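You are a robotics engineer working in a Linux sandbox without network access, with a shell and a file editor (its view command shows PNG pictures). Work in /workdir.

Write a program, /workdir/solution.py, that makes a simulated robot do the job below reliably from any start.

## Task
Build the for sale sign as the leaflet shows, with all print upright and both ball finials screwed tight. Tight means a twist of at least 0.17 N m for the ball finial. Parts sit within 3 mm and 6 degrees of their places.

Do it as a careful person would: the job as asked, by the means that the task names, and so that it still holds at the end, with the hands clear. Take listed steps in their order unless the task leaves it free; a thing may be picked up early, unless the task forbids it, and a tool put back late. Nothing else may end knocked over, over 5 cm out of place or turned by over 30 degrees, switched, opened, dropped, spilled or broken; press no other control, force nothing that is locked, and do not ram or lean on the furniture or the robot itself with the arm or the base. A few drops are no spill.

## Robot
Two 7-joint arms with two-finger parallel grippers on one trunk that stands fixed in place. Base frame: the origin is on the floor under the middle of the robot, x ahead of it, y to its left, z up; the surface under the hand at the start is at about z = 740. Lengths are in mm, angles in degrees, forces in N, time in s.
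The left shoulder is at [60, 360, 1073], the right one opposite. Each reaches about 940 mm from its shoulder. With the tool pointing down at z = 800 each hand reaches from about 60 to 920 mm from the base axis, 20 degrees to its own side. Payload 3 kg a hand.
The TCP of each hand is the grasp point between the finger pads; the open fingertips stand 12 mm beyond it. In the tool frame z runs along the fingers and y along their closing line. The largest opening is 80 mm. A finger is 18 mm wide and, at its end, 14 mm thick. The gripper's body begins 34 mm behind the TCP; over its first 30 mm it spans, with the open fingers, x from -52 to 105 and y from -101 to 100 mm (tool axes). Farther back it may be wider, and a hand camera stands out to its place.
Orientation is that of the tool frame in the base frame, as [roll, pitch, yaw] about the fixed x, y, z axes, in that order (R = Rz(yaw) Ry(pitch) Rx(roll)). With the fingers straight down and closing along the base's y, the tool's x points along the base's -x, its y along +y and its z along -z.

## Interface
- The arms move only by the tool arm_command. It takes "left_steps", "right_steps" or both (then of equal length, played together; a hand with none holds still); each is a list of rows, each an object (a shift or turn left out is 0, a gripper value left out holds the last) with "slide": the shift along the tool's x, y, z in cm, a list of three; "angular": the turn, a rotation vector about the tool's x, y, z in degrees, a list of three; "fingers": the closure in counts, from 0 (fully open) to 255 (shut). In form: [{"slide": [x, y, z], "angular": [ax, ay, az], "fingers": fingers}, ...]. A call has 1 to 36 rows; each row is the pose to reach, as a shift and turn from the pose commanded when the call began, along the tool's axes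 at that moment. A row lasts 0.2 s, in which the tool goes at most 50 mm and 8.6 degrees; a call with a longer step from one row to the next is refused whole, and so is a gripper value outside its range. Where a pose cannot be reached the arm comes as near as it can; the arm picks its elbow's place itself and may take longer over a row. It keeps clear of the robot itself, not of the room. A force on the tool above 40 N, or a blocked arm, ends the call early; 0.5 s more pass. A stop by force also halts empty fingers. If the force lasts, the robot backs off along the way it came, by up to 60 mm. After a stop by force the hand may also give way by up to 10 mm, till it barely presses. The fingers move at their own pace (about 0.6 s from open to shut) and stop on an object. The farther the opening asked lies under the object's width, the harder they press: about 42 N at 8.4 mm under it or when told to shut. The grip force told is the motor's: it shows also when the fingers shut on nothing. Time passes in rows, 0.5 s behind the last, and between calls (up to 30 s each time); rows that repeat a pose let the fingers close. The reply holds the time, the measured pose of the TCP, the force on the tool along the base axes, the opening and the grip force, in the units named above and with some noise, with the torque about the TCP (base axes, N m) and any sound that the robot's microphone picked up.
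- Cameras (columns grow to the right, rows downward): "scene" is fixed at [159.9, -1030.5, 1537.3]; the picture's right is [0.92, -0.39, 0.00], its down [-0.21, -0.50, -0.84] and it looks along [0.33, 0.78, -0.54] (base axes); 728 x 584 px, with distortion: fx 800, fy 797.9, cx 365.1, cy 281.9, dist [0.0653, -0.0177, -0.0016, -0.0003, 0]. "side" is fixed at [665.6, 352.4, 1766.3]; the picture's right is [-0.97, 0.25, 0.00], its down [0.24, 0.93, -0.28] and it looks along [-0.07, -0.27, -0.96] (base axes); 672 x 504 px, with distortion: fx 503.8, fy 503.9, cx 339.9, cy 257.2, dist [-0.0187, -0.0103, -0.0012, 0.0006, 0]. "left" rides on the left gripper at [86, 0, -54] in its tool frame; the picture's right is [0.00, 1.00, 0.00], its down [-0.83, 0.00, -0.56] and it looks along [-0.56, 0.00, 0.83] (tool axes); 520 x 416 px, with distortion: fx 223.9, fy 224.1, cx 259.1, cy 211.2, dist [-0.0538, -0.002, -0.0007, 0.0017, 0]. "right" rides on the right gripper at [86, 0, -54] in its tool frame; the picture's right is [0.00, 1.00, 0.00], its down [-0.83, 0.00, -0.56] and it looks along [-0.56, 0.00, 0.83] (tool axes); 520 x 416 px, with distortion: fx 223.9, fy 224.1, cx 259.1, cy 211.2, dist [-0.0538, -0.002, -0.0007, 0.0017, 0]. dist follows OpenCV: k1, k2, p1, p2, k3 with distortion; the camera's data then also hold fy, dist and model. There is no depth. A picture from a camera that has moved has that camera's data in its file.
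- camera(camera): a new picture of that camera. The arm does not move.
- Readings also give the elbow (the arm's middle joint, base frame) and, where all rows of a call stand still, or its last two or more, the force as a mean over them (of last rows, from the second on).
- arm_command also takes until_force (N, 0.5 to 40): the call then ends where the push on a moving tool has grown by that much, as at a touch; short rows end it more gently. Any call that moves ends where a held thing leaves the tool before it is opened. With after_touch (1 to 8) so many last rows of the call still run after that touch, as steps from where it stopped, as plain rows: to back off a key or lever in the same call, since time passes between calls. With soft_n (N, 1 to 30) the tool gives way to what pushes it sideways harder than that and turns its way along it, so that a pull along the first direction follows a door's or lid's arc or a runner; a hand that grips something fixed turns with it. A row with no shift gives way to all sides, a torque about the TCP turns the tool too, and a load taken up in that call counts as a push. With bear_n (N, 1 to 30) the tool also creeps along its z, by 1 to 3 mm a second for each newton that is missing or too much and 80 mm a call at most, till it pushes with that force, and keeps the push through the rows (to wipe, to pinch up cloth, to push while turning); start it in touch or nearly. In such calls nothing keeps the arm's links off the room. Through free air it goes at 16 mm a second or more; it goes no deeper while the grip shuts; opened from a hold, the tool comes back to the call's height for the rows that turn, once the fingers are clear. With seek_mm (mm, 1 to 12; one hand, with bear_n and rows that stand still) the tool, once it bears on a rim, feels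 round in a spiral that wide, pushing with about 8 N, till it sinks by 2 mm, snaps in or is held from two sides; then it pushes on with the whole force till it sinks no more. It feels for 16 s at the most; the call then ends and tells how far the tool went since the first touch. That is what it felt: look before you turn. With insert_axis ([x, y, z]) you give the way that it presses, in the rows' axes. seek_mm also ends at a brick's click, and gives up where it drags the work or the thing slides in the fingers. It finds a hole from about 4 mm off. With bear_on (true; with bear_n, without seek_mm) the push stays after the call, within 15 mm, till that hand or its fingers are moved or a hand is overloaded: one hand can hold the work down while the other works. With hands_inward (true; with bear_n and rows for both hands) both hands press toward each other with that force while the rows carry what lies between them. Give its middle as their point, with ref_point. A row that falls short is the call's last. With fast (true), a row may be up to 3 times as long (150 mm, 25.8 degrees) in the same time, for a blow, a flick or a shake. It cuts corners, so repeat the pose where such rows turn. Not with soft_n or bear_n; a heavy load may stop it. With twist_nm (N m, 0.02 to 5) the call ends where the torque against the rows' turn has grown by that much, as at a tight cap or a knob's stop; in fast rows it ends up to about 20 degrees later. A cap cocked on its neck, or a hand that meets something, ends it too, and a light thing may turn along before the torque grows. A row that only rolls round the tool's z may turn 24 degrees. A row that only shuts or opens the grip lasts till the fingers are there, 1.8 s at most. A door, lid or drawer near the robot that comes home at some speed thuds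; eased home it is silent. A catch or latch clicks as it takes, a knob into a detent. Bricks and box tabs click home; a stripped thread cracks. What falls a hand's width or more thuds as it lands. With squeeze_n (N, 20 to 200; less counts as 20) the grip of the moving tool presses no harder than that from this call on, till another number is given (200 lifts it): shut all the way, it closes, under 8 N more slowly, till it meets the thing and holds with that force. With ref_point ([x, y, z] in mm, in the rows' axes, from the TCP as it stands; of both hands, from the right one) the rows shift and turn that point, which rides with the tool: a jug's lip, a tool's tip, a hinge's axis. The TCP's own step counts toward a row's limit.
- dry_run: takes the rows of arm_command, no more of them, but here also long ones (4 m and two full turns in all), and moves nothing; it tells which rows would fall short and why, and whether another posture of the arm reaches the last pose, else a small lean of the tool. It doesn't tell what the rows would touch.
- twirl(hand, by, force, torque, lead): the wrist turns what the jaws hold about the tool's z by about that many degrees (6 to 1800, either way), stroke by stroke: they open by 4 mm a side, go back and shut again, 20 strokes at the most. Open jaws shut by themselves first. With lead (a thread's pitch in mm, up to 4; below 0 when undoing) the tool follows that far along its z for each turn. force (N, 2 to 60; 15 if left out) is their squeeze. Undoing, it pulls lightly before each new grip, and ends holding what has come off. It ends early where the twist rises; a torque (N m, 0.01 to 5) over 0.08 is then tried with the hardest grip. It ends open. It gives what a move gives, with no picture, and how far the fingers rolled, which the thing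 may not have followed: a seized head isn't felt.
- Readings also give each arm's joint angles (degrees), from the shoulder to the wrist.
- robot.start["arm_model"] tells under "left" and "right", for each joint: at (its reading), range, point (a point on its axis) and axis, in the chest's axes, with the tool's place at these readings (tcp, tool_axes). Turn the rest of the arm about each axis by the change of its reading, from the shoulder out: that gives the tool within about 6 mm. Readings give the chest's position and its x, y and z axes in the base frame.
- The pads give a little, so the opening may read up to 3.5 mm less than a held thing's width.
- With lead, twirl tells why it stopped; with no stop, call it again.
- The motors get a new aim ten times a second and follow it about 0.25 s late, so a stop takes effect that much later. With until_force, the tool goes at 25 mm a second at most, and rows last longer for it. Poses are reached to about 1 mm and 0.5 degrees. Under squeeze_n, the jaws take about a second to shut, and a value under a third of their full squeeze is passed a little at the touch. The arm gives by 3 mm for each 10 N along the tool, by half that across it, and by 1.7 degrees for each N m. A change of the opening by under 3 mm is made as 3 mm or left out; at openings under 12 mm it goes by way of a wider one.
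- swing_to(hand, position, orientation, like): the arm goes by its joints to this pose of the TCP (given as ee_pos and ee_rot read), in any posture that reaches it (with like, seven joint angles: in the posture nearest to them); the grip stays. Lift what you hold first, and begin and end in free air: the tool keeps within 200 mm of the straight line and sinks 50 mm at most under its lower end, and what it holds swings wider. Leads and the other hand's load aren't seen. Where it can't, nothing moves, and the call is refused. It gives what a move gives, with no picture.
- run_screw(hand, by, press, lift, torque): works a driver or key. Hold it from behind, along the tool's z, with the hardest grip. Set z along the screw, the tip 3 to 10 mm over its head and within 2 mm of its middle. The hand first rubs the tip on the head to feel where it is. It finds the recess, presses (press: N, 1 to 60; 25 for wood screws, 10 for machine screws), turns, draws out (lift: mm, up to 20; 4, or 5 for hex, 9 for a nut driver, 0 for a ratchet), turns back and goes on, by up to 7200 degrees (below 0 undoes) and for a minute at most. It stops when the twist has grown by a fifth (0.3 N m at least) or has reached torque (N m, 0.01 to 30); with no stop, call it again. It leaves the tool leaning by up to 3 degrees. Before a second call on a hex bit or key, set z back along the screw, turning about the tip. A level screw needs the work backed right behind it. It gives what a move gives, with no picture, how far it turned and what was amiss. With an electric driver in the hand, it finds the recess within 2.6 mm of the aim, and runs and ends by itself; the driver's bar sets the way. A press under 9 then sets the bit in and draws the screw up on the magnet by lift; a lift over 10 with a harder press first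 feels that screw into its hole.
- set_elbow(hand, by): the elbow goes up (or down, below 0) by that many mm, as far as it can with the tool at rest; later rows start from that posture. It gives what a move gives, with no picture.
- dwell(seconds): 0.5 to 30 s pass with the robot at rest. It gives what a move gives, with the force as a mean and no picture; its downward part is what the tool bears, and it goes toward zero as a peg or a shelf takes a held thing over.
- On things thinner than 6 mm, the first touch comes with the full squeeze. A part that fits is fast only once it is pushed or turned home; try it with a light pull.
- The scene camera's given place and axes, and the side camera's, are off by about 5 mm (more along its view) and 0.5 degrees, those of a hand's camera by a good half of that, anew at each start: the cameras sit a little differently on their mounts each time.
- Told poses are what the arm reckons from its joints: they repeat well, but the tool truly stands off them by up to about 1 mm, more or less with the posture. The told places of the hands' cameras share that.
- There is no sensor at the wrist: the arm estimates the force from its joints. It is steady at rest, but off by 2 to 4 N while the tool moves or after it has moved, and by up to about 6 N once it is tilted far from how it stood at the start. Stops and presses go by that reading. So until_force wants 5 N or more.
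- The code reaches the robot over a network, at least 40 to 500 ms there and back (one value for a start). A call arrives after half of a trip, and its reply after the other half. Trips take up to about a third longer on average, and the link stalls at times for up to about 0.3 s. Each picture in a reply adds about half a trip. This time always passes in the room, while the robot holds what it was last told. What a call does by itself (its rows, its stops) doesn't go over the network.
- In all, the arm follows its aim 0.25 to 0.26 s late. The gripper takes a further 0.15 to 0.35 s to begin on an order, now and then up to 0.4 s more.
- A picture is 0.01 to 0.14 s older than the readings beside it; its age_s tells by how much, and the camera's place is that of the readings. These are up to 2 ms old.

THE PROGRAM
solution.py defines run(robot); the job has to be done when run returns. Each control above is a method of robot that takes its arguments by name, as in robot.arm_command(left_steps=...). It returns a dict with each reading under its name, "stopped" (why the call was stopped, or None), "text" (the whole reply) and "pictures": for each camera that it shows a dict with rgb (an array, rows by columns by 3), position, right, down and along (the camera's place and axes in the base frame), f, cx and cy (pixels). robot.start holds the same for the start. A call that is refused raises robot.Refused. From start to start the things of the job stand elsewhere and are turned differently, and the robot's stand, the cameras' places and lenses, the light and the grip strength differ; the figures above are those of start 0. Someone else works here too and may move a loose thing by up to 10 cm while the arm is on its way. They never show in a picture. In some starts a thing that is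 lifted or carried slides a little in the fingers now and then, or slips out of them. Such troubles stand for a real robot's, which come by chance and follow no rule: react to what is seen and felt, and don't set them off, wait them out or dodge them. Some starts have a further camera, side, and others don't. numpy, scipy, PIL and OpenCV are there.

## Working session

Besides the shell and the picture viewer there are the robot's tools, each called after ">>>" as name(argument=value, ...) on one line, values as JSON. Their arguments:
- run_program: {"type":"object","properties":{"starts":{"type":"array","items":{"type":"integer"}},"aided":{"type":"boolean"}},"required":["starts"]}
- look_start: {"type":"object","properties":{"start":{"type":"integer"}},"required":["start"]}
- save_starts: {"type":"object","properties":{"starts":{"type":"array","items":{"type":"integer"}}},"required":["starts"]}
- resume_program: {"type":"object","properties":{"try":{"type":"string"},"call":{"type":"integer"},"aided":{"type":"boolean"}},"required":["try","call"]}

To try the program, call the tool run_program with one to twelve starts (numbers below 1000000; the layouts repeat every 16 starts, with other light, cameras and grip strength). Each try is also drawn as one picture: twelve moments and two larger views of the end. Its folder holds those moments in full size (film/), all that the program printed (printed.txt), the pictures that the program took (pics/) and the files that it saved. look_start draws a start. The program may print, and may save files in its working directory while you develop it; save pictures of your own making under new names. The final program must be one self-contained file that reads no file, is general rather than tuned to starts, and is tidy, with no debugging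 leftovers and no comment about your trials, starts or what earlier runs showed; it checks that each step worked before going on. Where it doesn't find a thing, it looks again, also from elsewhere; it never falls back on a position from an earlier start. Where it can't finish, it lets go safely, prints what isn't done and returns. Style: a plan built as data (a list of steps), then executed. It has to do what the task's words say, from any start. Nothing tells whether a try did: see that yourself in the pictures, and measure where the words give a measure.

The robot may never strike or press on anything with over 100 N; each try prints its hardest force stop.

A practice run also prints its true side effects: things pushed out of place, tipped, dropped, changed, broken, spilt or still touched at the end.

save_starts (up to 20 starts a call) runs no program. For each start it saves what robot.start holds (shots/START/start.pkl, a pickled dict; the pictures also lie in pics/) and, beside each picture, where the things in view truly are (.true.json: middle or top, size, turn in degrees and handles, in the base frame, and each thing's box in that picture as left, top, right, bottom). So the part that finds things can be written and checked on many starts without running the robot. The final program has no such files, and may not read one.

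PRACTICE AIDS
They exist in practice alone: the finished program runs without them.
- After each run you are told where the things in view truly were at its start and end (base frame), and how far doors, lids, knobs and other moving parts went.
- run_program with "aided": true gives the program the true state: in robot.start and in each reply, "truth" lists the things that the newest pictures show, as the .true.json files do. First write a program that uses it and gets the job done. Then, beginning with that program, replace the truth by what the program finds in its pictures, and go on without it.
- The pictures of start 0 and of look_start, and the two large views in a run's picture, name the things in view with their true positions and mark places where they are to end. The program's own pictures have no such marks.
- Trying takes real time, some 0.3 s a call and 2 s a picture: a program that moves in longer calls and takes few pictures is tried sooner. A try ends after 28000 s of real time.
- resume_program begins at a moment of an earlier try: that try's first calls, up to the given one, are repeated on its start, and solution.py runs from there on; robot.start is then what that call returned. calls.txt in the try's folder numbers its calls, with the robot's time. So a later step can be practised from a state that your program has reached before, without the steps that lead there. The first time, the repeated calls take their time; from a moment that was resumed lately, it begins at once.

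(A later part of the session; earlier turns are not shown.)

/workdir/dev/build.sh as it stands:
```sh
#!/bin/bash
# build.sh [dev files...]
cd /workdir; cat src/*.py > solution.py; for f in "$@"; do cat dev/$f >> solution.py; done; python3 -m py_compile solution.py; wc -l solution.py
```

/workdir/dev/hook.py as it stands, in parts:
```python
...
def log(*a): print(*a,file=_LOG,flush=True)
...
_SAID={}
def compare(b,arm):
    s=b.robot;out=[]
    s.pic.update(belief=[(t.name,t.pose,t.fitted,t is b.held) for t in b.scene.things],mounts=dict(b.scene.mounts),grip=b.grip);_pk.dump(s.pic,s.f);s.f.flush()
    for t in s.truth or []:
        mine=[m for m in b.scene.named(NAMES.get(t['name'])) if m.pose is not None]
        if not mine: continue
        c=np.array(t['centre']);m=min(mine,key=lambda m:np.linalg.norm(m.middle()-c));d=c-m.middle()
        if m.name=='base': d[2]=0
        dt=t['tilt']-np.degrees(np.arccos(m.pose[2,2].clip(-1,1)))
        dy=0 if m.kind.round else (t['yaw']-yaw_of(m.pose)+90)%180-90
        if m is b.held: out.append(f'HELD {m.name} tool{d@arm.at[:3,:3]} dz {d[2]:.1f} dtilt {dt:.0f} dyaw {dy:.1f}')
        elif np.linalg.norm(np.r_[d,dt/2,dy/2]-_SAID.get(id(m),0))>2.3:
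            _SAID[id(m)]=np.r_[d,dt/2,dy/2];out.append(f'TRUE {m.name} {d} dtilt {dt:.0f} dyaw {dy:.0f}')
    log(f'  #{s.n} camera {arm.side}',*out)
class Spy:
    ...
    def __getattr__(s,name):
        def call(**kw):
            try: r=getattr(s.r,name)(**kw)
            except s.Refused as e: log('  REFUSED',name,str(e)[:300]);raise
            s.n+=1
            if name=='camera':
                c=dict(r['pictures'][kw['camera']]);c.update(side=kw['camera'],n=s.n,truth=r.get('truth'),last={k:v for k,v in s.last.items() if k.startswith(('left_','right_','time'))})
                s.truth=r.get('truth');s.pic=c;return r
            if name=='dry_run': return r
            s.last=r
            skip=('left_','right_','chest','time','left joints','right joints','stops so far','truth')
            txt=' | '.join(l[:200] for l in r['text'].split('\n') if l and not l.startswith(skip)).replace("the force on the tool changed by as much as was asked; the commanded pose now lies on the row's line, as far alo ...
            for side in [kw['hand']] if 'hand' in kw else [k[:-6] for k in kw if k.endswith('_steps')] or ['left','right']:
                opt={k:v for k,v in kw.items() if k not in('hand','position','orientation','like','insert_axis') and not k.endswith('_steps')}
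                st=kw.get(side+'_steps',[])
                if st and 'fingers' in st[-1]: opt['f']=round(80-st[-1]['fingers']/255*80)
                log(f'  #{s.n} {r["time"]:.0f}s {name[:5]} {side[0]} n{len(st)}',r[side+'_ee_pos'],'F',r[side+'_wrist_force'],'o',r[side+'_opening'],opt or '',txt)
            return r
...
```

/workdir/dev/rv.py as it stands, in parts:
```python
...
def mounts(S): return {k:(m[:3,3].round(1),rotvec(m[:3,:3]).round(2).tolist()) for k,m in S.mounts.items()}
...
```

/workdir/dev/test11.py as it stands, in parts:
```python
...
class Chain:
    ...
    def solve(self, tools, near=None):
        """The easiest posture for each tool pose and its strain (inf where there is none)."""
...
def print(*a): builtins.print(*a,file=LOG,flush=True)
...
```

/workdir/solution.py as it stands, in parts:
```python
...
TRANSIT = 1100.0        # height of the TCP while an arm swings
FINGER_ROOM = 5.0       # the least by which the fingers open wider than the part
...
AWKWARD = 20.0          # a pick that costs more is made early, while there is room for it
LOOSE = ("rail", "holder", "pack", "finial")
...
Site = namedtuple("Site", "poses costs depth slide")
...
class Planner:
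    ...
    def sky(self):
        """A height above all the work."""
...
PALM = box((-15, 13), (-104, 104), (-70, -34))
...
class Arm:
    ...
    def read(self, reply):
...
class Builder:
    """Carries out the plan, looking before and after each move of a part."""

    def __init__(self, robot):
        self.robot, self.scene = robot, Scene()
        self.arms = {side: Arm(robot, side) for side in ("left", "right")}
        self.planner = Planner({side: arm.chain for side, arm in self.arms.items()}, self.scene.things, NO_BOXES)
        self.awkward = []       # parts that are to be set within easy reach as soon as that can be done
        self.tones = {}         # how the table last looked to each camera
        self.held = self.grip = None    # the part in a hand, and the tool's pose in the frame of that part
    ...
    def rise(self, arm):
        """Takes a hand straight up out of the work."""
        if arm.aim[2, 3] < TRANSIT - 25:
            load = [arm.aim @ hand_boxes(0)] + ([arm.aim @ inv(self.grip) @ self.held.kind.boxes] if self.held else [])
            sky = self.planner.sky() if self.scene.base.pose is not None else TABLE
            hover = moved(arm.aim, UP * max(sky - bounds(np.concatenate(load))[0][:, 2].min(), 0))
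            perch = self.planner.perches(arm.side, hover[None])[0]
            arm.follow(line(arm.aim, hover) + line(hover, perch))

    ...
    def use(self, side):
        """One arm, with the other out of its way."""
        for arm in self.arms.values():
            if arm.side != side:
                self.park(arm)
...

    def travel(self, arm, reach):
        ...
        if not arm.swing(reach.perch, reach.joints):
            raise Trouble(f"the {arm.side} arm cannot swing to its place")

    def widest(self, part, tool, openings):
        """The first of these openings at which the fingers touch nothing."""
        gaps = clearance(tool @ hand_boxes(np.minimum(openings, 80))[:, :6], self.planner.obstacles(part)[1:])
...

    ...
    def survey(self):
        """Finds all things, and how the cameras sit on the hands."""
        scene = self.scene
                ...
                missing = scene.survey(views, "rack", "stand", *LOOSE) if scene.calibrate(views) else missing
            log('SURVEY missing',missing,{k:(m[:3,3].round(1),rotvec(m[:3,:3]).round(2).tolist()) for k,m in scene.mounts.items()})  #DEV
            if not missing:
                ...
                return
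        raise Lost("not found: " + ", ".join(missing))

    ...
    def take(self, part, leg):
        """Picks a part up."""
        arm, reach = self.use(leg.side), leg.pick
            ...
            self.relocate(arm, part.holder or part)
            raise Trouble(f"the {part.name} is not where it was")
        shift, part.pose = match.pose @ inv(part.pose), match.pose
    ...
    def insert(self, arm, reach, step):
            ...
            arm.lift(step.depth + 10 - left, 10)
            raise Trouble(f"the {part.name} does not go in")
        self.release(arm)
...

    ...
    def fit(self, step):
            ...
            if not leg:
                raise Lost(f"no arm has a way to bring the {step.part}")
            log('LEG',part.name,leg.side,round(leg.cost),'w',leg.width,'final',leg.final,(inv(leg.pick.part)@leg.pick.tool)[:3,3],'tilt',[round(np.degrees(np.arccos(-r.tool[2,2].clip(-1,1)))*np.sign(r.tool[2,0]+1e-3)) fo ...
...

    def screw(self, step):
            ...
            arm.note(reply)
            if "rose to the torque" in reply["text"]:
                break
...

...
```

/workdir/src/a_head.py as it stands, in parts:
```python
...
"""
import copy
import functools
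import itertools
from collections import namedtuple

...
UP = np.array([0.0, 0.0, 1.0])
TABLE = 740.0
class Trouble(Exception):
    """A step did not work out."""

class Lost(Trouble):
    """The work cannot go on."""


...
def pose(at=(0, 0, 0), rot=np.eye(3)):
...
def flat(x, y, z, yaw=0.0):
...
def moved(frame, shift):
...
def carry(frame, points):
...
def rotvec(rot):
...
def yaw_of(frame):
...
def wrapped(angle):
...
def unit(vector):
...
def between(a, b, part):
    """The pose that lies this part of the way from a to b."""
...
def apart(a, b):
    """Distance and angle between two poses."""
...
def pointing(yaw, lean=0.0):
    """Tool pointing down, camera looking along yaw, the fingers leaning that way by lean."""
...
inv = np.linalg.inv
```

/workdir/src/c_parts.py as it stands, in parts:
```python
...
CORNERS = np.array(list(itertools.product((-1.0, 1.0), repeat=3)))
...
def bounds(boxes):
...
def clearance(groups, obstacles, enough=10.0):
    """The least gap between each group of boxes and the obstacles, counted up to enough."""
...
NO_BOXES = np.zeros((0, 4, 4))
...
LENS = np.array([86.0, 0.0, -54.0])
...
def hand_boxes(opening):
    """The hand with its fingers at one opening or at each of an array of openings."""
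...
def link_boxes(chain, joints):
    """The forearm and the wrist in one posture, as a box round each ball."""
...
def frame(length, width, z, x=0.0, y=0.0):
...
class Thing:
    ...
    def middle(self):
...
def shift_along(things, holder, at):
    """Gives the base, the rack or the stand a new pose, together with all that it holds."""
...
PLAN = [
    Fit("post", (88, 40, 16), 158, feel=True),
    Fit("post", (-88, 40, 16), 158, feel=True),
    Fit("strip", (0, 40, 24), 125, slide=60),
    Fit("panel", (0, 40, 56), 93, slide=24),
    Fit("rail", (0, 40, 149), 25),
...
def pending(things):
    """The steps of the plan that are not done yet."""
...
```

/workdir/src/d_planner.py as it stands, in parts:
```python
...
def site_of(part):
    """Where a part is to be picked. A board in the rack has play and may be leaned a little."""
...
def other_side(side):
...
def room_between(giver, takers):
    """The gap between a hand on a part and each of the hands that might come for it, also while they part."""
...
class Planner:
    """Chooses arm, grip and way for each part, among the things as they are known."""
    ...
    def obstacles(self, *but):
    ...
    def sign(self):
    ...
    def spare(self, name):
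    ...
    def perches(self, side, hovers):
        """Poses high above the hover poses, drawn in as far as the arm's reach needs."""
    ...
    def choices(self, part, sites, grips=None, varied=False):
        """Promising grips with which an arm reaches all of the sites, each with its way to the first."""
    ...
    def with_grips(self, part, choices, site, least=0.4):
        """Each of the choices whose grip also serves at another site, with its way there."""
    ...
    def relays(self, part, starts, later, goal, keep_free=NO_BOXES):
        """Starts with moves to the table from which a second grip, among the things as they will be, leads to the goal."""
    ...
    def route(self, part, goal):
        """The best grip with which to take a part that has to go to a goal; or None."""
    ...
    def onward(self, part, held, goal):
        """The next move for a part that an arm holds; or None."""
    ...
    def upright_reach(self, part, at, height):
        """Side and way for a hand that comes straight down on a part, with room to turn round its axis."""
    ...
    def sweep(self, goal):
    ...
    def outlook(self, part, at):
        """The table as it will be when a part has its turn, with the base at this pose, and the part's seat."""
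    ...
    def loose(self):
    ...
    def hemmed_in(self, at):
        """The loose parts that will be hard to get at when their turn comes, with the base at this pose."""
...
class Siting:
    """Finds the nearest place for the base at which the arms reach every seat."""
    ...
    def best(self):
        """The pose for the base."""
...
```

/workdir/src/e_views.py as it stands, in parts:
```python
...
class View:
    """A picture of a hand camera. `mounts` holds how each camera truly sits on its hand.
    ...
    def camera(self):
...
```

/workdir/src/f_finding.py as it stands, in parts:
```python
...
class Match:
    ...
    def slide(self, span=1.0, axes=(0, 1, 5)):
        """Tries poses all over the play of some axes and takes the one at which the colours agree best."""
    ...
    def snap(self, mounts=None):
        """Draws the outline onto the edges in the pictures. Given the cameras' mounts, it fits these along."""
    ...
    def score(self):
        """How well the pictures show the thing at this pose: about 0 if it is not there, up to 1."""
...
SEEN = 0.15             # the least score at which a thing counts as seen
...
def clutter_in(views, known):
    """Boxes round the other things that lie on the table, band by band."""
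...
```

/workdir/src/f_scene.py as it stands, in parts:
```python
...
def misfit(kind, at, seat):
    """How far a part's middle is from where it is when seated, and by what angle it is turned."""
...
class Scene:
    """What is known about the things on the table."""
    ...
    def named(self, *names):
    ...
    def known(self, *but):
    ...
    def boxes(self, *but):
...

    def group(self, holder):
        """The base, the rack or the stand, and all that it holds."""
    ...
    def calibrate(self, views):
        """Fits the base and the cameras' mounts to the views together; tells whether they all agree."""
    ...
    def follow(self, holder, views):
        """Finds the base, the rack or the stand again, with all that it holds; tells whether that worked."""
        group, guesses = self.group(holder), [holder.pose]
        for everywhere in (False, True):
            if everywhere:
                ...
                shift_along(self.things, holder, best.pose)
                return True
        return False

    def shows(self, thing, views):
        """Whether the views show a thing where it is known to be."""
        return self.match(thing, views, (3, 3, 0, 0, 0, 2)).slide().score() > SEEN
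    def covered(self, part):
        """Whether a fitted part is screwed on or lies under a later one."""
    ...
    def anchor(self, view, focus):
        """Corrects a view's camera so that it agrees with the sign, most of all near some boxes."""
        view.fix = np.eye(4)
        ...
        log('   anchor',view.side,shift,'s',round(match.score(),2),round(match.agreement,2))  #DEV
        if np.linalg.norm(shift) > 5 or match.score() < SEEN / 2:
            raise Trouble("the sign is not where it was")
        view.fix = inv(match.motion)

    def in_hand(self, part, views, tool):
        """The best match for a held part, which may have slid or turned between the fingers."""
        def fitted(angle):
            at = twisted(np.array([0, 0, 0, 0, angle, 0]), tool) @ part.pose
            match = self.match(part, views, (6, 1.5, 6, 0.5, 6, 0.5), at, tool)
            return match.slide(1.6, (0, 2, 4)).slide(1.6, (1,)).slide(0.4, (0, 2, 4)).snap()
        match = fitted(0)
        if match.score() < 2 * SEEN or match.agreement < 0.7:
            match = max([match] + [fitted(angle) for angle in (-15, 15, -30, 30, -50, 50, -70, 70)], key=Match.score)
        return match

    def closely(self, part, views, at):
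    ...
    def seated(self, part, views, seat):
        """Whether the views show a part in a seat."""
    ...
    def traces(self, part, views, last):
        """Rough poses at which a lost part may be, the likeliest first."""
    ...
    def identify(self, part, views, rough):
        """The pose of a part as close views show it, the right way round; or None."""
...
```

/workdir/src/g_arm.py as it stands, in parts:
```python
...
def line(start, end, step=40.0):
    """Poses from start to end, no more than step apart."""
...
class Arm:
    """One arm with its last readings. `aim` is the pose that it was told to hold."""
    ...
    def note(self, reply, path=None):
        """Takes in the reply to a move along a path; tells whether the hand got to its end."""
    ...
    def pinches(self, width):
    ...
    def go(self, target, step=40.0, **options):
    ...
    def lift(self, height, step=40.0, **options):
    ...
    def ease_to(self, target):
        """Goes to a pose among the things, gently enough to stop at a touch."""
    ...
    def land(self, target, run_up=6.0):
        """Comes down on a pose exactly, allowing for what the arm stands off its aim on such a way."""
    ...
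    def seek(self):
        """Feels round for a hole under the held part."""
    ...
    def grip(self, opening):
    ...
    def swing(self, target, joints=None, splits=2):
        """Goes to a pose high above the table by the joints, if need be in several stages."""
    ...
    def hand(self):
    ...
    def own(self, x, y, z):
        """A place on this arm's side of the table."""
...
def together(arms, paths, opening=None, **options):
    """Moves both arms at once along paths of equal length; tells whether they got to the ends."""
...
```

```bash
cd /workdir; cat > src/h_builder.py <<'EOF'


# ---------------------------------------------------------------- getting about and looking

PARK = (330, 600, TRANSIT)
# Poses for looking over the table, for the left arm: x, y, z, yaw and lean.
SURVEY = [(440, 420, 1110, 0, 0), (660, 430, 1110, 0, 0), (660, 170, 1110, 0, 0), (440, 100, 1110, 0, 0),
          (720, 110, 1100, 180, -25), (770, 380, 1100, 180, -25)]
SECOND_SURVEY = [(480, 300, 1080, 0, -30), (540, 20, 1080, 0, -30), (620, 60, 1080, 180, -10), (830, 240, 1090, 180, -35),
                 (620, 440, 1080, 180, -10)]


def points_of(kind, at):
    return carry(at @ kind.boxes[0], np.vstack([CORNERS, CORNERS / 2]))


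class Crew:
    """The two arms, with what they hold and what they know. Takes them about and has them look."""

    def __init__(self, robot):
        self.robot, self.scene = robot, Scene()
        self.arms = {side: Arm(robot, side) for side in ("left", "right")}
        self.planner = Planner({side: arm.chain for side, arm in self.arms.items()}, self.scene.things)
        self.tones = {}                 # how the table last looked to each camera
        self.lost = {}                  # the parts that have to be looked for, and where each was last
        self.held = self.hold = None    # the part in a hand, and the Choice with which it is held

    def holding(self):
        """The arm that holds a part; the part's pose is brought up to date."""
        if self.held:
            arm = self.arms[self.hold.side]
            self.held.pose = arm.at @ inv(self.hold.grip)
            return arm

    def lose(self, part):
        self.lost[part], part.pose, part.fitted, part.steps = part.pose, None, False, ()
        if part is self.held:
            self.held = self.hold = None

    def widest(self, part, tool, openings):
        """The first of these openings at which the fingers touch nothing."""
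        gaps = clearance(tool @ hand_boxes(np.minimum(openings, 80))[:, :6], self.planner.obstacles(part)[1:])
        return min(80, next((opening for opening, gap in zip(openings, gaps) if gap > 2), openings[-1]))

    def let_go(self):
        arm, part, width = self.holding(), self.held, self.hold.width
        self.held = self.hold = None
        arm.grip(self.widest(part, arm.at, width + np.array([14, 9, FINGER_ROOM])))
        arm.lift(50, until_force=20)

    # ---- getting about

    def rise(self, arm):
        """Takes a hand straight up out of the work."""
        if arm.aim[2, 3] > TRANSIT - 25:
            return
        load = self.held.boxes() if arm is self.holding() else NO_BOXES
        height = max(self.planner.sky() - bounds(np.concatenate([arm.hand(), load]))[0][:, 2].min(), 0)
        hover = moved(arm.aim, height * UP)
        if len(load):
            snug = clearance(load[None], self.planner.obstacles(self.held)[1:])[0] < 0
            if not arm.lift(height if snug else min(height, 25), until_force=15):
                part = self.held
                self.let_go()
                self.lose(part)
                raise Trouble(f"the {part.name} is caught")
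        arm.follow(line(arm.aim, hover) + line(hover, self.planner.perches(arm.side, hover[None])[0]))

    def park(self, arm):
        home = pose(arm.own(*PARK), pointing(arm.own(0, 45, 0)[1]))
        if apart(arm.at, home)[0] > 20:
            self.rise(arm)
            arm.swing(home)

    def use(self, side):
        """One arm, with the other out of its way."""
        self.park(self.arms[other_side(side)])
        return self.arms[side]

    def travel(self, arm, reach):
        self.rise(arm)
        if not arm.swing(reach.perch, reach.joints):
            self.planner.shunned.append(reach.tool)
            raise Trouble(f"the {arm.side} arm cannot swing to its place")

    # ---- looking

    def look(self, arm):
        self.holding()
        picture = self.robot.camera(camera=arm.side)["pictures"][arm.side]
        blinds = np.concatenate([arm.hand()[:6], [arm.at @ PALM], self.arms[other_side(arm.side)].boxes()])
        view = View(picture, arm.side, self.scene.mounts, blinds, self.scene.boxes(), self.tones.get(arm.side))
        self.tones[arm.side] = view.table_tone
        compare(self, arm, blinds)  #DEV
        return view

    def free_sides(self):
        return [side for side in ("right", "left") if not self.held or side != self.hold.side]

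    def tour(self, stations):
        """Views from high over the table."""
        views = []
        for side in self.free_sides():
            arm = self.use(side)
            self.rise(arm)
            arm.grip(80)
            views += [self.look(arm) for x, y, z, yaw, lean in stations if arm.swing(pose(arm.own(x, y, z), pointing(yaw, lean)))]
        return views

    def visit(self, arm, lookout):
        """Takes an open hand to a lookout; tells whether it got there."""
        self.rise(arm)
        if arm.opening < 75:
            arm.grip(80)
        return arm.swing(lookout.perch, lookout.joints) and arm.follow(line(arm.aim, lookout.hover) + line(lookout.hover, lookout.tool, 25))

    def circle(self, points, distance, *seen, sides=None):
        """Views of some points from above and from several sides. The things `seen` are those looked at."""
        blinds = self.scene.boxes(*seen)
        plans = [(side, list(itertools.islice(self.planner.lookouts(side, points, distance, 55, blinds), 3)))
                 for side in sides or self.free_sides()]
        views = []
        for side, lookouts in sorted(plans, key=lambda plan: sum(lookout.cost - 40 for lookout in plan[1])):
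            if len(views) < 3:
                views += [self.look(self.arms[side]) for lookout in lookouts if self.visit(self.use(side), lookout)]
        return views

    def close_views(self, part, at):
        return self.circle(points_of(part.kind, at), 170 + part.kind.size.max() / 3, part)

    def survey(self):
        """Finds all things, and how the cameras sit on the hands."""
        scene = self.scene
        for stations in (SURVEY, SURVEY + SECOND_SURVEY, SURVEY + SECOND_SURVEY):
            for thing in scene.things:
                thing.pose = None
            views, missing = self.tour(stations), ["base"]
            if "base" not in scene.survey(views, "base", "leaflet"):
                for side in self.arms:
                    views += self.circle(points_of(scene.base.kind, scene.base.pose), 380, scene.base, sides=[side])
                missing = scene.survey(views, "rack", "stand", *LOOSE) if scene.calibrate(views) else missing
            log('SURVEY missing',missing,{k:(m[:3,3].round(1),rotvec(m[:3,:3]).round(2).tolist()) for k,m in scene.mounts.items()})  #DEV
            if not missing:
                self.planner.clutter = clutter_in(views, scene.boxes())
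                return
        raise Lost("not found: " + ", ".join(missing))

    def measure(self, part, rough):
        """Takes a close look at a part that is about at a pose; tells whether it is there."""
        views = self.close_views(part, rough)
        part.pose = self.scene.identify(part, views, rough) if views else None
        if part.pose is None:
            return False
        for step in pending(self.scene.things)[:1]:
            seat = self.scene.base.pose @ pose(step.seat)
            if step.part == part.name and np.less(misfit(part.kind, part.pose, seat), (2.4, 5)).all():
                part.pose, part.fitted, part.steps = seat, True, (step,)
        if part.holder and not np.less(misfit(part.kind, part.pose, self.lost.get(part, rough)), (8, 10)).all():
            part.holder = None
        return True

    def take_stock(self):
        """Looks over the table anew, and hunts for the parts that are not where they were."""
        scene, views = self.scene, []
        for stations in (SURVEY, SECOND_SURVEY, SURVEY):
            views = views[-12:] + self.tour(stations)
            missing = [holder for holder in scene.named("base", "rack", "stand")
                       if not scene.follow(holder, views) and len(scene.group(holder)) > 1]
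            for part in scene.parts():
                if part is not self.held and not scene.shows(part, views) and not scene.shows(part, self.close_views(part, part.pose)):
                    self.lose(part)
            for part, last in list(self.lost.items()):
                if any(self.measure(part, rough) for rough in scene.traces(part, views, last)):
                    del self.lost[part]
            missing += self.lost
            if not missing:
                return
        raise Lost("not found: " + ", ".join(thing.name for thing in missing))

    def watch(self, later, dip):
        """Has the free hand watch the held part, which is going to move to a pose; returns that hand's arm."""
        arm, part = self.holding(), self.held
        observer = self.arms[other_side(arm.side)]
        there = later @ self.hold.grip
        postures = arm.chain.solve(there[None], arm.joints[None])[0][0], arm.joints
        busy = np.concatenate([link_boxes(arm.chain, joints) for joints in postures]
                              + [between(there, moved(arm.at, 60 * UP), share) @ hand_boxes(60) for share in (0, 0.3, 0.6, 1)])
        points = points_of(part.kind, part.pose @ pose((0, 0, -8), np.diag((1, 1, min(1, 70 / part.kind.size[2])))))
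        blinds = np.concatenate([self.scene.boxes(part, *self.scene.named("rod")), arm.boxes()])
        lookouts = self.planner.lookouts(observer.side, points, 150 + part.kind.size.max() / 2.5, dip, blinds, busy, arm.at[:3, 1])
        for lookout in itertools.islice(lookouts, 4):
            log('   lookout',round(lookout.cost,1),carry(inv(arm.at),carry(lookout.tool,LENS)))  #DEV
            if self.visit(observer, lookout):
                return observer
        raise Trouble(f"the {observer.side} hand gets no view of the {part.name}")

    def sign_views(self, focus, *arms):
        """Views by some hands, made to agree with the sign. The first must show it."""
        views = [self.look(arm) for arm in arms]
        good = [view for view in views if self.scene.anchor(view, focus)]
        if views[0] not in good:
            self.planner.shunned.append(arms[0].at)
            raise Trouble("the sign is not where it was")
        return good

    def gauge(self, observer, at_sign=False):
        """Measures how the held part sits between the fingers."""
        arm, part = self.holding(), self.held
        views = self.sign_views(part.boxes(), observer, arm) if at_sign else [self.look(observer), self.look(arm)]
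        match = self.scene.in_hand(part, views, arm.at)
        d = inv(arm.at) @ match.pose @ self.hold.grip  #DEV
        log('   gauge',d[:3,3],rotvec(d[:3,:3]),'s',round(match.score(),2),round(match.agreement,2),'foot',match.pose[:3,3])  #DEV
        if match.score() < SEEN:
            self.planner.shunned.append(observer.at)
            raise Trouble(f"the {part.name} is not seen between the fingers")
        part.pose, self.hold = match.pose, self.hold._replace(grip=inv(match.pose) @ arm.at)

    def confirm(self, part, seat, views):
        """Makes sure that a part sits in its seat; if the views leave a doubt, by a close look."""
        part.pose = seat
        if not self.scene.seated(part, views, seat):
            views = [view for view in self.close_views(part, seat) if self.scene.anchor(view, part.boxes())]
            if not self.scene.seated(part, views, seat):
                return False
        return True


# ---------------------------------------------------------------- doing the work

TIGHT = 0.25            # N m
THREAD = 1.25           # mm a turn
MOST_TROUBLES = 8       # in one step of the plan
MOST_MOVES = 24
# Where to try for a hole, off the place at which it is seen: along the part, across it, and turned.
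NUDGES = [(0, 0, 0), (0, 0, 0), (0, 0.7, 0), (0, -0.7, 0), (0.7, 0, 0), (-0.7, 0, 0), (0, 0, 0.45), (0, 0, -0.45),
          (0.6, 0.7, 0), (-0.6, -0.7, 0), (0.6, -0.7, 0), (-0.6, 0.7, 0), (0, 1.3, 0), (0, -1.3, 0)]


class Builder(Crew):
    """Carries out the plan, looking before and after each move of a part."""

    def __init__(self, robot):
        super().__init__(robot)
        self.site = None        # where the base still has to go
        self.awkward = []       # parts that are to be set within easy reach as soon as that can be done

    # ---- picking and placing

    def take(self, part, choice):
        """Picks a part up."""
        arm, reach = self.use(choice.side), choice.reach
        log('TAKE',part.name,choice.side,round(choice.cost),'w',choice.width,choice.grip[:3,3],'z',choice.grip[:3,2],'tilt',round(np.degrees(np.arccos(-reach.tool[2,2].clip(-1,1)))))  #DEV
        self.travel(arm, reach)
        self.planner.shunned.append(reach.tool)
        way = unit(UP - reach.tool[2, 1] * reach.tool[:3, 1])
        above = moved(reach.tool, 60 * way)
        arm.grip(self.widest(part, above, [80, 60, 40, choice.width + 8]))
        views = [self.look(arm)]
        arm.go(max(reach.hover, moved(above, 20 * UP), key=lambda at: at[2, 3]))
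        arm.ease_to(above)
        shift = self.scene.sighted(part, views + [self.look(arm)], reach.tool)
        if shift is None:
            self.lose(part)
            raise Trouble(f"the {part.name} is not where it was")
        tool = shift @ reach.tool
        arm.grip(self.widest(part, tool, choice.width + np.array([24, 16, 10, FINGER_ROOM])))
        arm.ease_to(moved(tool, 20 * way))
        skimming = np.ptp(carry(inv(tool) @ part.boxes()[0], CORNERS)[:, 2]) < 9
        arm.go(moved(tool, -3 * skimming * way), 3, until_force=6 if skimming else 8)
        grasped = (arm.at - tool)[:3, 3] @ way < 2.5
        if grasped:
            arm.grip(0)
            grasped = arm.pinches(choice.width)
        if not grasped:
            arm.grip(self.widest(part, tool, choice.width + np.array([16, 10, FINGER_ROOM])))
            arm.go(moved(arm.aim, 40 * way), until_force=20)
            self.lose(part)
            raise Trouble(f"the fingers have missed the {part.name}")
        self.planner.shunned.pop()
        arm.width, part.holder = choice.width, None
        self.held, self.hold = part, choice._replace(cost=0.0, grip=choice.grip @ pose((inv(tool) @ arm.at)[:3, 3] * (1, 0, 1)))
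        self.rise(arm)

    def present(self, reach, height):
        """Brings the held part to a height over its place, with the other hand watching; returns that hand's arm."""
        arm = self.use(self.hold.side)
        self.travel(arm, reach)
        over = moved(reach.part, height * UP) @ self.hold.grip
        arm.go(max(moved(reach.hover, 25 * UP), over, key=lambda at: at[2, 3]))
        if not arm.go(over, until_force=10):
            arm.lift(25)
        return self.watch(reach.tool @ inv(self.hold.grip), 30)

    def set_down(self, reach):
        """Sets the held part on the table."""
        part, arm = self.held, self.holding()
        self.gauge(self.present(reach, 25))
        arm.ease_to(moved(reach.part, 10 * UP) @ self.hold.grip)
        arm.lift(-16, 2, until_force=5)
        self.let_go()
        if not self.measure(part, reach.part):
            part.pose = reach.part
            self.lose(part)
            raise Trouble(f"the {part.name} has not stayed where it was set down")

    def hand_over(self, reach, choice):
        """Gives the held part to the other hand."""
        part, giver = self.held, self.use(self.hold.side)
        self.travel(giver, reach)
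        taker = self.watch(reach.part, 15)
        self.gauge(taker)
        tool = part.pose @ choice.grip
        if room_between(self.hold, [choice])[0] < 0.5 or apart(tool, choice.reach.tool)[1] > 15:
            return
        back = tool @ pose((0, 0, -STAND_OFF))
        self.travel(taker, choice.reach._replace(perch=back, tool=reach.tool))
        self.planner.shunned.append(reach.tool)
        taker.grip(min(choice.width + 14, 80))
        taker.go(tool @ pose((0, 0, -70)), 20)
        grasped = taker.go(tool, until_force=8)
        if grasped:
            taker.grip(0)
        if not (grasped and taker.pinches(choice.width)):
            taker.grip(min(choice.width + 14, 80))
            taker.go(back, 15)
            raise Trouble(f"the {taker.side} hand has missed the {part.name}")
        self.planner.shunned.pop()
        width, self.hold, taker.width = self.hold.width, choice._replace(cost=0.0), choice.width
        giver.grip(min(width + 14, 80))
        giver.go(giver.aim @ pose((0, 0, -60)), until_force=14)
        giver.go(giver.aim @ pose((0, 0, 60 - STAND_OFF)), 20)
        taker.follow([taker.aim])

    def headroom(self, seat, step):
        """How far above its seat the hand has to let go of the held part; None if it cannot take it there."""
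        for _, reach in self.planner.with_grips(self.held, [self.hold], Site(seat[None], np.zeros(1), step.slide), -1.5):
            return (reach.tool @ inv(self.hold.grip) - seat)[2, 3]

    def foot(self, seat):
        """How high the held part's foot is above its seat, at the highest corner."""
        return carry(inv(seat) @ self.held.pose, frame(*self.held.kind.size[:2], 0))[:, 2].max()

    def enter(self, seat, step, observer):
        """Gets the foot of the held part into the mouth of its seat; tells whether that worked."""
        arm, mouth = self.holding(), moved(seat, step.depth * UP)
        for x, y, yaw in NUDGES:
            if self.headroom(seat, step) is None:
                return False
            arm.land(mouth @ flat(x, y, 2.5, yaw) @ self.hold.grip)
            arm.lift(-7.5, 1.2, until_force=5)
            self.holding()
            if step.feel and self.foot(mouth) > -1.6:
                arm.seek()
            self.gauge(observer, True)
            log('   poke',(x,y,yaw),'foot',round(self.foot(mouth),1),(inv(mouth)@self.held.pose)[:3,3])  #DEV
            if self.foot(mouth) < -1.6:
                return True
            arm.lift(7, 4)
        return False

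    def sink(self, seat, step, observer):
        """Lowers the held part from the mouth as far as the hand can follow; tells whether that worked."""
        arm = self.holding()
        for x, y, yaw in NUDGES[1:9]:
            height = self.headroom(seat, step)
            if height is None:
                return False
            way = (moved(seat, height * UP) @ self.hold.grip - arm.at)[2, 3]
            if way < -12:
                arm.lift(way + 8, until_force=7)
            if not arm.stopped or way >= -12:
                arm.lift((moved(seat, (height or -2.5) * UP) @ self.hold.grip - arm.at)[2, 3], 2, until_force=6)
            self.gauge(observer, True)
            left = self.foot(seat)
            log('   sink','left',round(left,1),'of',round(height,1))  #DEV
            if left < height + 2.2:
                return True
            if step.feel:
                arm.seek()
            else:
                arm.go(seat @ flat(x, y, left + 1.5, yaw) @ self.hold.grip, 1.5, until_force=10)
        return False

    def insert(self, reach, step):
        """Puts the held part into its seat and lets go of it."""
        part, arm, seat = self.held, self.holding(), reach.part
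        observer = self.present(reach, step.depth + 14)
        self.gauge(observer, True)
        if self.headroom(seat, step) is None:
            return
        arm.ease_to(moved(seat, (step.depth + 7) * UP) @ self.hold.grip)
        self.gauge(observer, True)
        if not (self.enter(seat, step, observer) and self.sink(seat, step, observer)):
            self.planner.shunned.append(reach.tool)
            raise Trouble(f"the {part.name} does not go in")
        self.let_go()
        part.pose = seat
        views = [view for view in map(self.look, (observer, arm)) if self.scene.anchor(view, part.boxes())]
        self.rise(observer)
        if not self.confirm(part, seat, views):
            self.lose(part)
            raise Trouble(f"the {part.name} does not sit in its seat")
        part.fitted, part.steps = True, (step,)

    def fetch(self, part, choice, end):
        """Slides a lying round part nearer."""
        arm, reach = self.use(choice.side), choice.reach
        log('FETCH',part.name)  #DEV
        self.travel(arm, reach)
        arm.go(reach.hover, opening=50)
        arm.ease_to(moved(reach.tool, 20 * UP))
        if arm.go(reach.tool, 3, until_force=8):
            arm.grip(0)
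            arm.go(end, 6, until_force=10)
            arm.grip(50)
        arm.lift(30, 10)
        rough = moved(part.pose, (end - reach.tool)[:3, 3])
        if not self.measure(part, rough):
            part.pose = rough
            self.lose(part)
            raise Trouble(f"the {part.name} has rolled away")

    # ---- making room

    def clear(self, part):
        """Brings an awkward part nearer or to the open table, if it can be got at now; tells whether it did."""
        planner = self.planner
        at, keep_free = (planner.base.pose, NO_BOXES) if self.site is None else (self.site, planner.sweep(self.site))
        bearable = AWKWARD if self.site is None and planner.spare("post") else 3 * AWKWARD
        starts = [start for start in planner.choices(part, [site_of(part)]) if start.reach.cost < bearable]
        ways = list(planner.relays(part, starts, *planner.outlook(part, at), keep_free)) if starts else []
        if ways:
            start, move = min(ways, key=lambda way: way[0].cost + way[1].cost)
            self.take(part, start)
            self.set_down(move.reach)
            self.awkward.remove(part)
            return True
        pull = planner.fetch(part)
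        if pull and pull[0].cost < 30:
            self.fetch(part, *pull)
            return True
        return False

    def haul(self):
        """Slides the base to its site by the two rods."""
        base, arms, hauls = self.scene.base, list(self.arms.values()), self.planner.hauls(self.site)
        if not hauls:
            self.site = None
            return
        log('HAUL')  #DEV
        for arm in arms:
            self.park(arm)
        for arm in arms:
            self.travel(arm, hauls[arm.side])
        self.sign_views(self.scene.boxes(*self.scene.things[3:]), arms[0])
        start, shares = base.pose, np.linspace(0, 1, 37)[1:]
        grips = [inv(start) @ hauls[arm.side].tool for arm in arms]
        together(arms, [[between(arm.aim, hauls[arm.side].hover, share) for share in shares[3::4]] for arm in arms], 40)
        if together(arms, [[between(arm.aim, start @ grip, share) for share in shares[2::3]] for arm, grip in zip(arms, grips)]):
            for arm in arms:
                arm.grip(0)
        if all(arm.pinches(8) for arm in arms):
            together(arms, [[between(start, self.site, share) @ grip for share in shares] for grip in grips])
            at = between(*(arm.at @ inv(grip) for arm, grip in zip(arms, grips)), 0.5)
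            shift_along(self.scene.things, base, flat(*at[:2, 3], TABLE, yaw_of(at)))
        for arm in arms:
            arm.grip(40)
        together(arms, [[moved(arm.aim, 150 * share * UP) for share in shares[3::4]] for arm in arms])
        if not self.scene.follow(base, self.circle(points_of(base.kind, base.pose), 380, *self.planner.sign())):
            raise Trouble("the base is not where it was slid")
        if np.less(apart(base.pose, self.site), (10, 4)).all():
            self.site = None

    def review(self):
        """Notes which loose parts lie in the base's way or will be hemmed in."""
        planner = self.planner
        self.awkward = planner.hemmed_in(planner.base.pose if self.site is None else self.site)
        if self.site is not None:
            self.awkward += [part for part in planner.loose() if part not in self.awkward
                             and clearance(part.boxes()[None], planner.sweep(self.site), 20.0)[0] < 15]
        log('AWKWARD',[p.name for p in self.awkward])  #DEV

    def make_room(self, step):
        """Does one thing that makes room for the steps to come, if any is due; tells whether it did."""
        if self.held:
            if self.held.name == step.part and self.site is None:
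                return False
            self.put_away()
            return True
        self.awkward = [part for part in self.awkward if not part.fitted and (part.name != step.part or self.site is not None)]
        if any(self.clear(part) for part in list(self.awkward)):
            return True
        if self.site is not None:
            self.haul()
            return True
        return False

    def put_away(self):
        move = self.planner.put_away(self.held, self.hold)
        if not move:
            raise Lost(f"there is no place for the {self.held.name}")
        self.set_down(move.reach)

    # ---- the steps of the plan

    def fit(self, step):
        """Takes a part one stage nearer to its seat."""
        planner, seat = self.planner, self.planner.seat(step)
        if not self.held:
            routes = [(part, choice) for part in planner.spare(step.part) if (choice := planner.route(part, seat))]
            if routes:
                return self.take(*min(routes, key=lambda route: route[1].cost))
            for part in planner.spare(step.part):
                if pull := planner.fetch(part):
                    return self.fetch(part, *pull)
            self.lose(planner.spare(step.part)[0])
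            raise Trouble(f"no arm has a way to bring the {step.part}")
        self.holding()
        move = planner.onward(self.held, self.hold, seat)
        log('MOVE',move and (move.goal,round(move.cost),round(np.degrees(np.arccos(-move.reach.tool[2,2].clip(-1,1)))),move.taker and (move.taker.grip[:3,3],move.taker.grip[:3,2],move.taker.width)))  #DEV
        if not move:
            self.put_away()
        elif move.goal == "seat":
            self.insert(move.reach, step)
        elif move.goal == "hand":
            self.hand_over(move.reach, move.taker)
        else:
            self.set_down(move.reach)

    def screw(self, step):
        """Turns a finial down its rod till it is tight."""
        part = next(thing for thing in self.scene.things if PLAN[PLAN.index(step) - 1] in thing.steps)
        side, reach = self.planner.upright_reach(part, part.pose, 14)
        arm, tight = self.use(side), False
        self.travel(arm, reach)
        arm.go(reach.hover, opening=45)
        arm.ease_to(reach.tool)
        for _ in range(6):
            reply = self.robot.twirl(hand=side, by=1800, force=20, torque=TIGHT, lead=THREAD)
            arm.note(reply)
            tight = "rose to the torque" in reply["text"]
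            if tight or (reach.tool - arm.at)[2, 3] > 14:
                break
        log('   screwed',tight,(arm.at-reach.tool)[:3,3])  #DEV
        arm.grip(45)
        arm.lift(45, 10)
        set_on = part.pose
        if not (tight and self.confirm(part, self.scene.base.pose @ pose(step.seat), [])):
            part.pose = set_on
            raise Trouble(f"the {part.name} is not tight")
        part.steps += (step,)

    def inspect(self):
        """Looks the finished sign over; a part that has not stayed in its seat is to be fitted anew."""
        base = self.scene.base
        views = self.circle(carry(base.pose, frame(300, 100, 60)), 330, *self.planner.sign())
        views = [view for view in views if self.scene.anchor(view, base.boxes())]
        for part in self.scene.parts():
            if not self.confirm(part, part.pose, views):
                self.lose(part)
        if self.lost:
            raise Trouble("a part has not stayed in its seat")

    def advance(self, step):
        if step is None:
            self.inspect()
        elif isinstance(step, Screw):
            self.screw(step)
        elif not self.make_room(step):
            self.fit(step)

    def recover(self):
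        """Gets the hands out of the work after a surprise, and learns anew how things stand."""
        for _ in range(3):
            try:
                arm = self.holding()
                if arm and not arm.width:
                    self.lose(self.held)
                for arm in sorted(self.arms.values(), key=lambda arm: bool(arm.width)):
                    self.park(arm)
                self.take_stock()
                return self.review()
            except Trouble as trouble:
                log('TROUBLE again',trouble)  #DEV
        raise Lost("the table cannot be looked over")

    def build(self):
        """Works through the plan, and last of all looks the sign over."""
        self.survey()
        site = Siting(self.planner).best()
        self.site = None if site is self.scene.base.pose else site
        log('SITE',(site-self.scene.base.pose)[:2,3],wrapped(yaw_of(site)-yaw_of(self.scene.base.pose)))  #DEV
        self.review()
        moves, troubles = Counter(), Counter()
        while True:
            step = next(iter(pending(self.scene.things)), None)
            moves[step] += 1
            try:
                self.advance(step)
                if step is None:
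                    return
            except Trouble as trouble:
                log('TROUBLE',trouble)  #DEV
                troubles[step] += 1
                if troubles[step] > MOST_TROUBLES:
                    raise Lost(str(trouble))
                self.recover()
            if moves[step] > MOST_MOVES:
                raise Lost("a step makes no headway")

    def finish(self):
        """Lays down what is still held and takes the hands away."""
        with contextlib.suppress(Trouble, Lost):
            if self.held and self.holding().width:
                self.put_away()
        for arm in self.arms.values():
            with contextlib.suppress(Trouble):
                self.park(arm)


def run(robot):
    robot = Spy(robot)  #DEV
    builder = Builder(robot)
    robot.builder = builder  #DEV
    try:
        builder.build()
    except (Trouble, Lost) as reason:
        left = [f"{type(step).__name__.lower()} {step.part}" for step in pending(builder.scene.things)]
        print(f"Stopped: {reason}. Not done: {', '.join(left) or 'the last check'}.")
    builder.finish()
EOF
python3 - <<'EOF'
s=open('/workdir/src/a_head.py').read()
s=s.replace("import copy\n","import contextlib\nimport copy\n").replace("from collections import namedtuple","from collections import Counter, namedtuple").replace("class Lost(Trouble):","class Lost(Exception):")
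open('/workdir/src/a_head.py','w').write(s)
s=open('/workdir/src/f_scene.py').read()
s=s.replace('''        """Corrects a view's camera so that it agrees with the sign, most of all near some boxes."""''','''        """Corrects a view's camera so that it agrees with the sign, most of all near some boxes; tells whether it does."""''')
s=s.replace('''        if np.linalg.norm(shift) > 5 or match.score() < SEEN / 2:
            raise Trouble("the sign is not where it was")
        view.fix = inv(match.motion)
''','''        view.fix = inv(match.motion)
        return np.linalg.norm(shift) < 5 and match.score() > SEEN / 2

    def sighted(self, part, views, tool):
        """How a hand that comes for a part has to shift sideways and turn; None if the part is not as it was known."""
        pivot = flat(*part.middle(), np.degrees(np.arctan2(-tool[0, 1], tool[1, 1])))
        twist = 0 if part.kind.round and abs(part.pose[2, 2]) > 0.9 else min(6, 200 / part.kind.size.max())
        near = self.match(part, views, (0, 3, 0, 0, 0, twist), pivot=pivot).slide(1.3, (1, 5)).snap()
        others = [part.pose] + [pivot @ flat(0, 0, 0, 180) @ inv(pivot) @ part.pose] * (part.name == "finial")
        rival = max(self.match(part, views, (14, 14, 0, 0, 0, 2 * twist), at, pivot).slide().snap().score() for at in others)
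        log('   sighted',(inv(pivot)@near.motion@pivot)[:2,3],round(yaw_of(near.motion),1),'s',round(near.score(),2),round(near.agreement,2),'rival',round(rival,2))  #DEV
        return near.motion if near.score() > max(SEEN, 0.7 * rival) else None
''')
s=s.replace('''    def group(self, holder):''','''    def parts(self):
        """The known parts, but for those that are built in for good."""
        return [thing for thing in self.known() if any(thing.name == step.part for step in PLAN)
                and not (thing.steps and self.covered(thing))]

    def group(self, holder):''')
s=s.replace('''        group, guesses = self.group(holder), [holder.pose]
''','''        group, last, guesses = self.group(holder), holder.pose, [holder.pose]
''').replace('''                return True
        return False

    def shows''','''                return True
        shift_along(self.things, holder, last)
        return False

    def shows''')
open('/workdir/src/f_scene.py','w').write(s)
h=open('/workdir/dev/hook.py').read()
h=h.replace("def compare(b,arm):","def compare(b,arm,blinds):").replace("grip=b.grip);","grip=b.hold and b.hold.grip,blinds=blinds,tone=b.tones[arm.side],tools={k:a.at for k,a in b.arms.items()},steps=[t.steps and PLAN.index(t.steps[0]) for t in b.scene.things]);")
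open('/workdir/dev/hook.py','w').write(h)
EOF
dev/build.sh hook.py
```

```text
2409 solution.py
```

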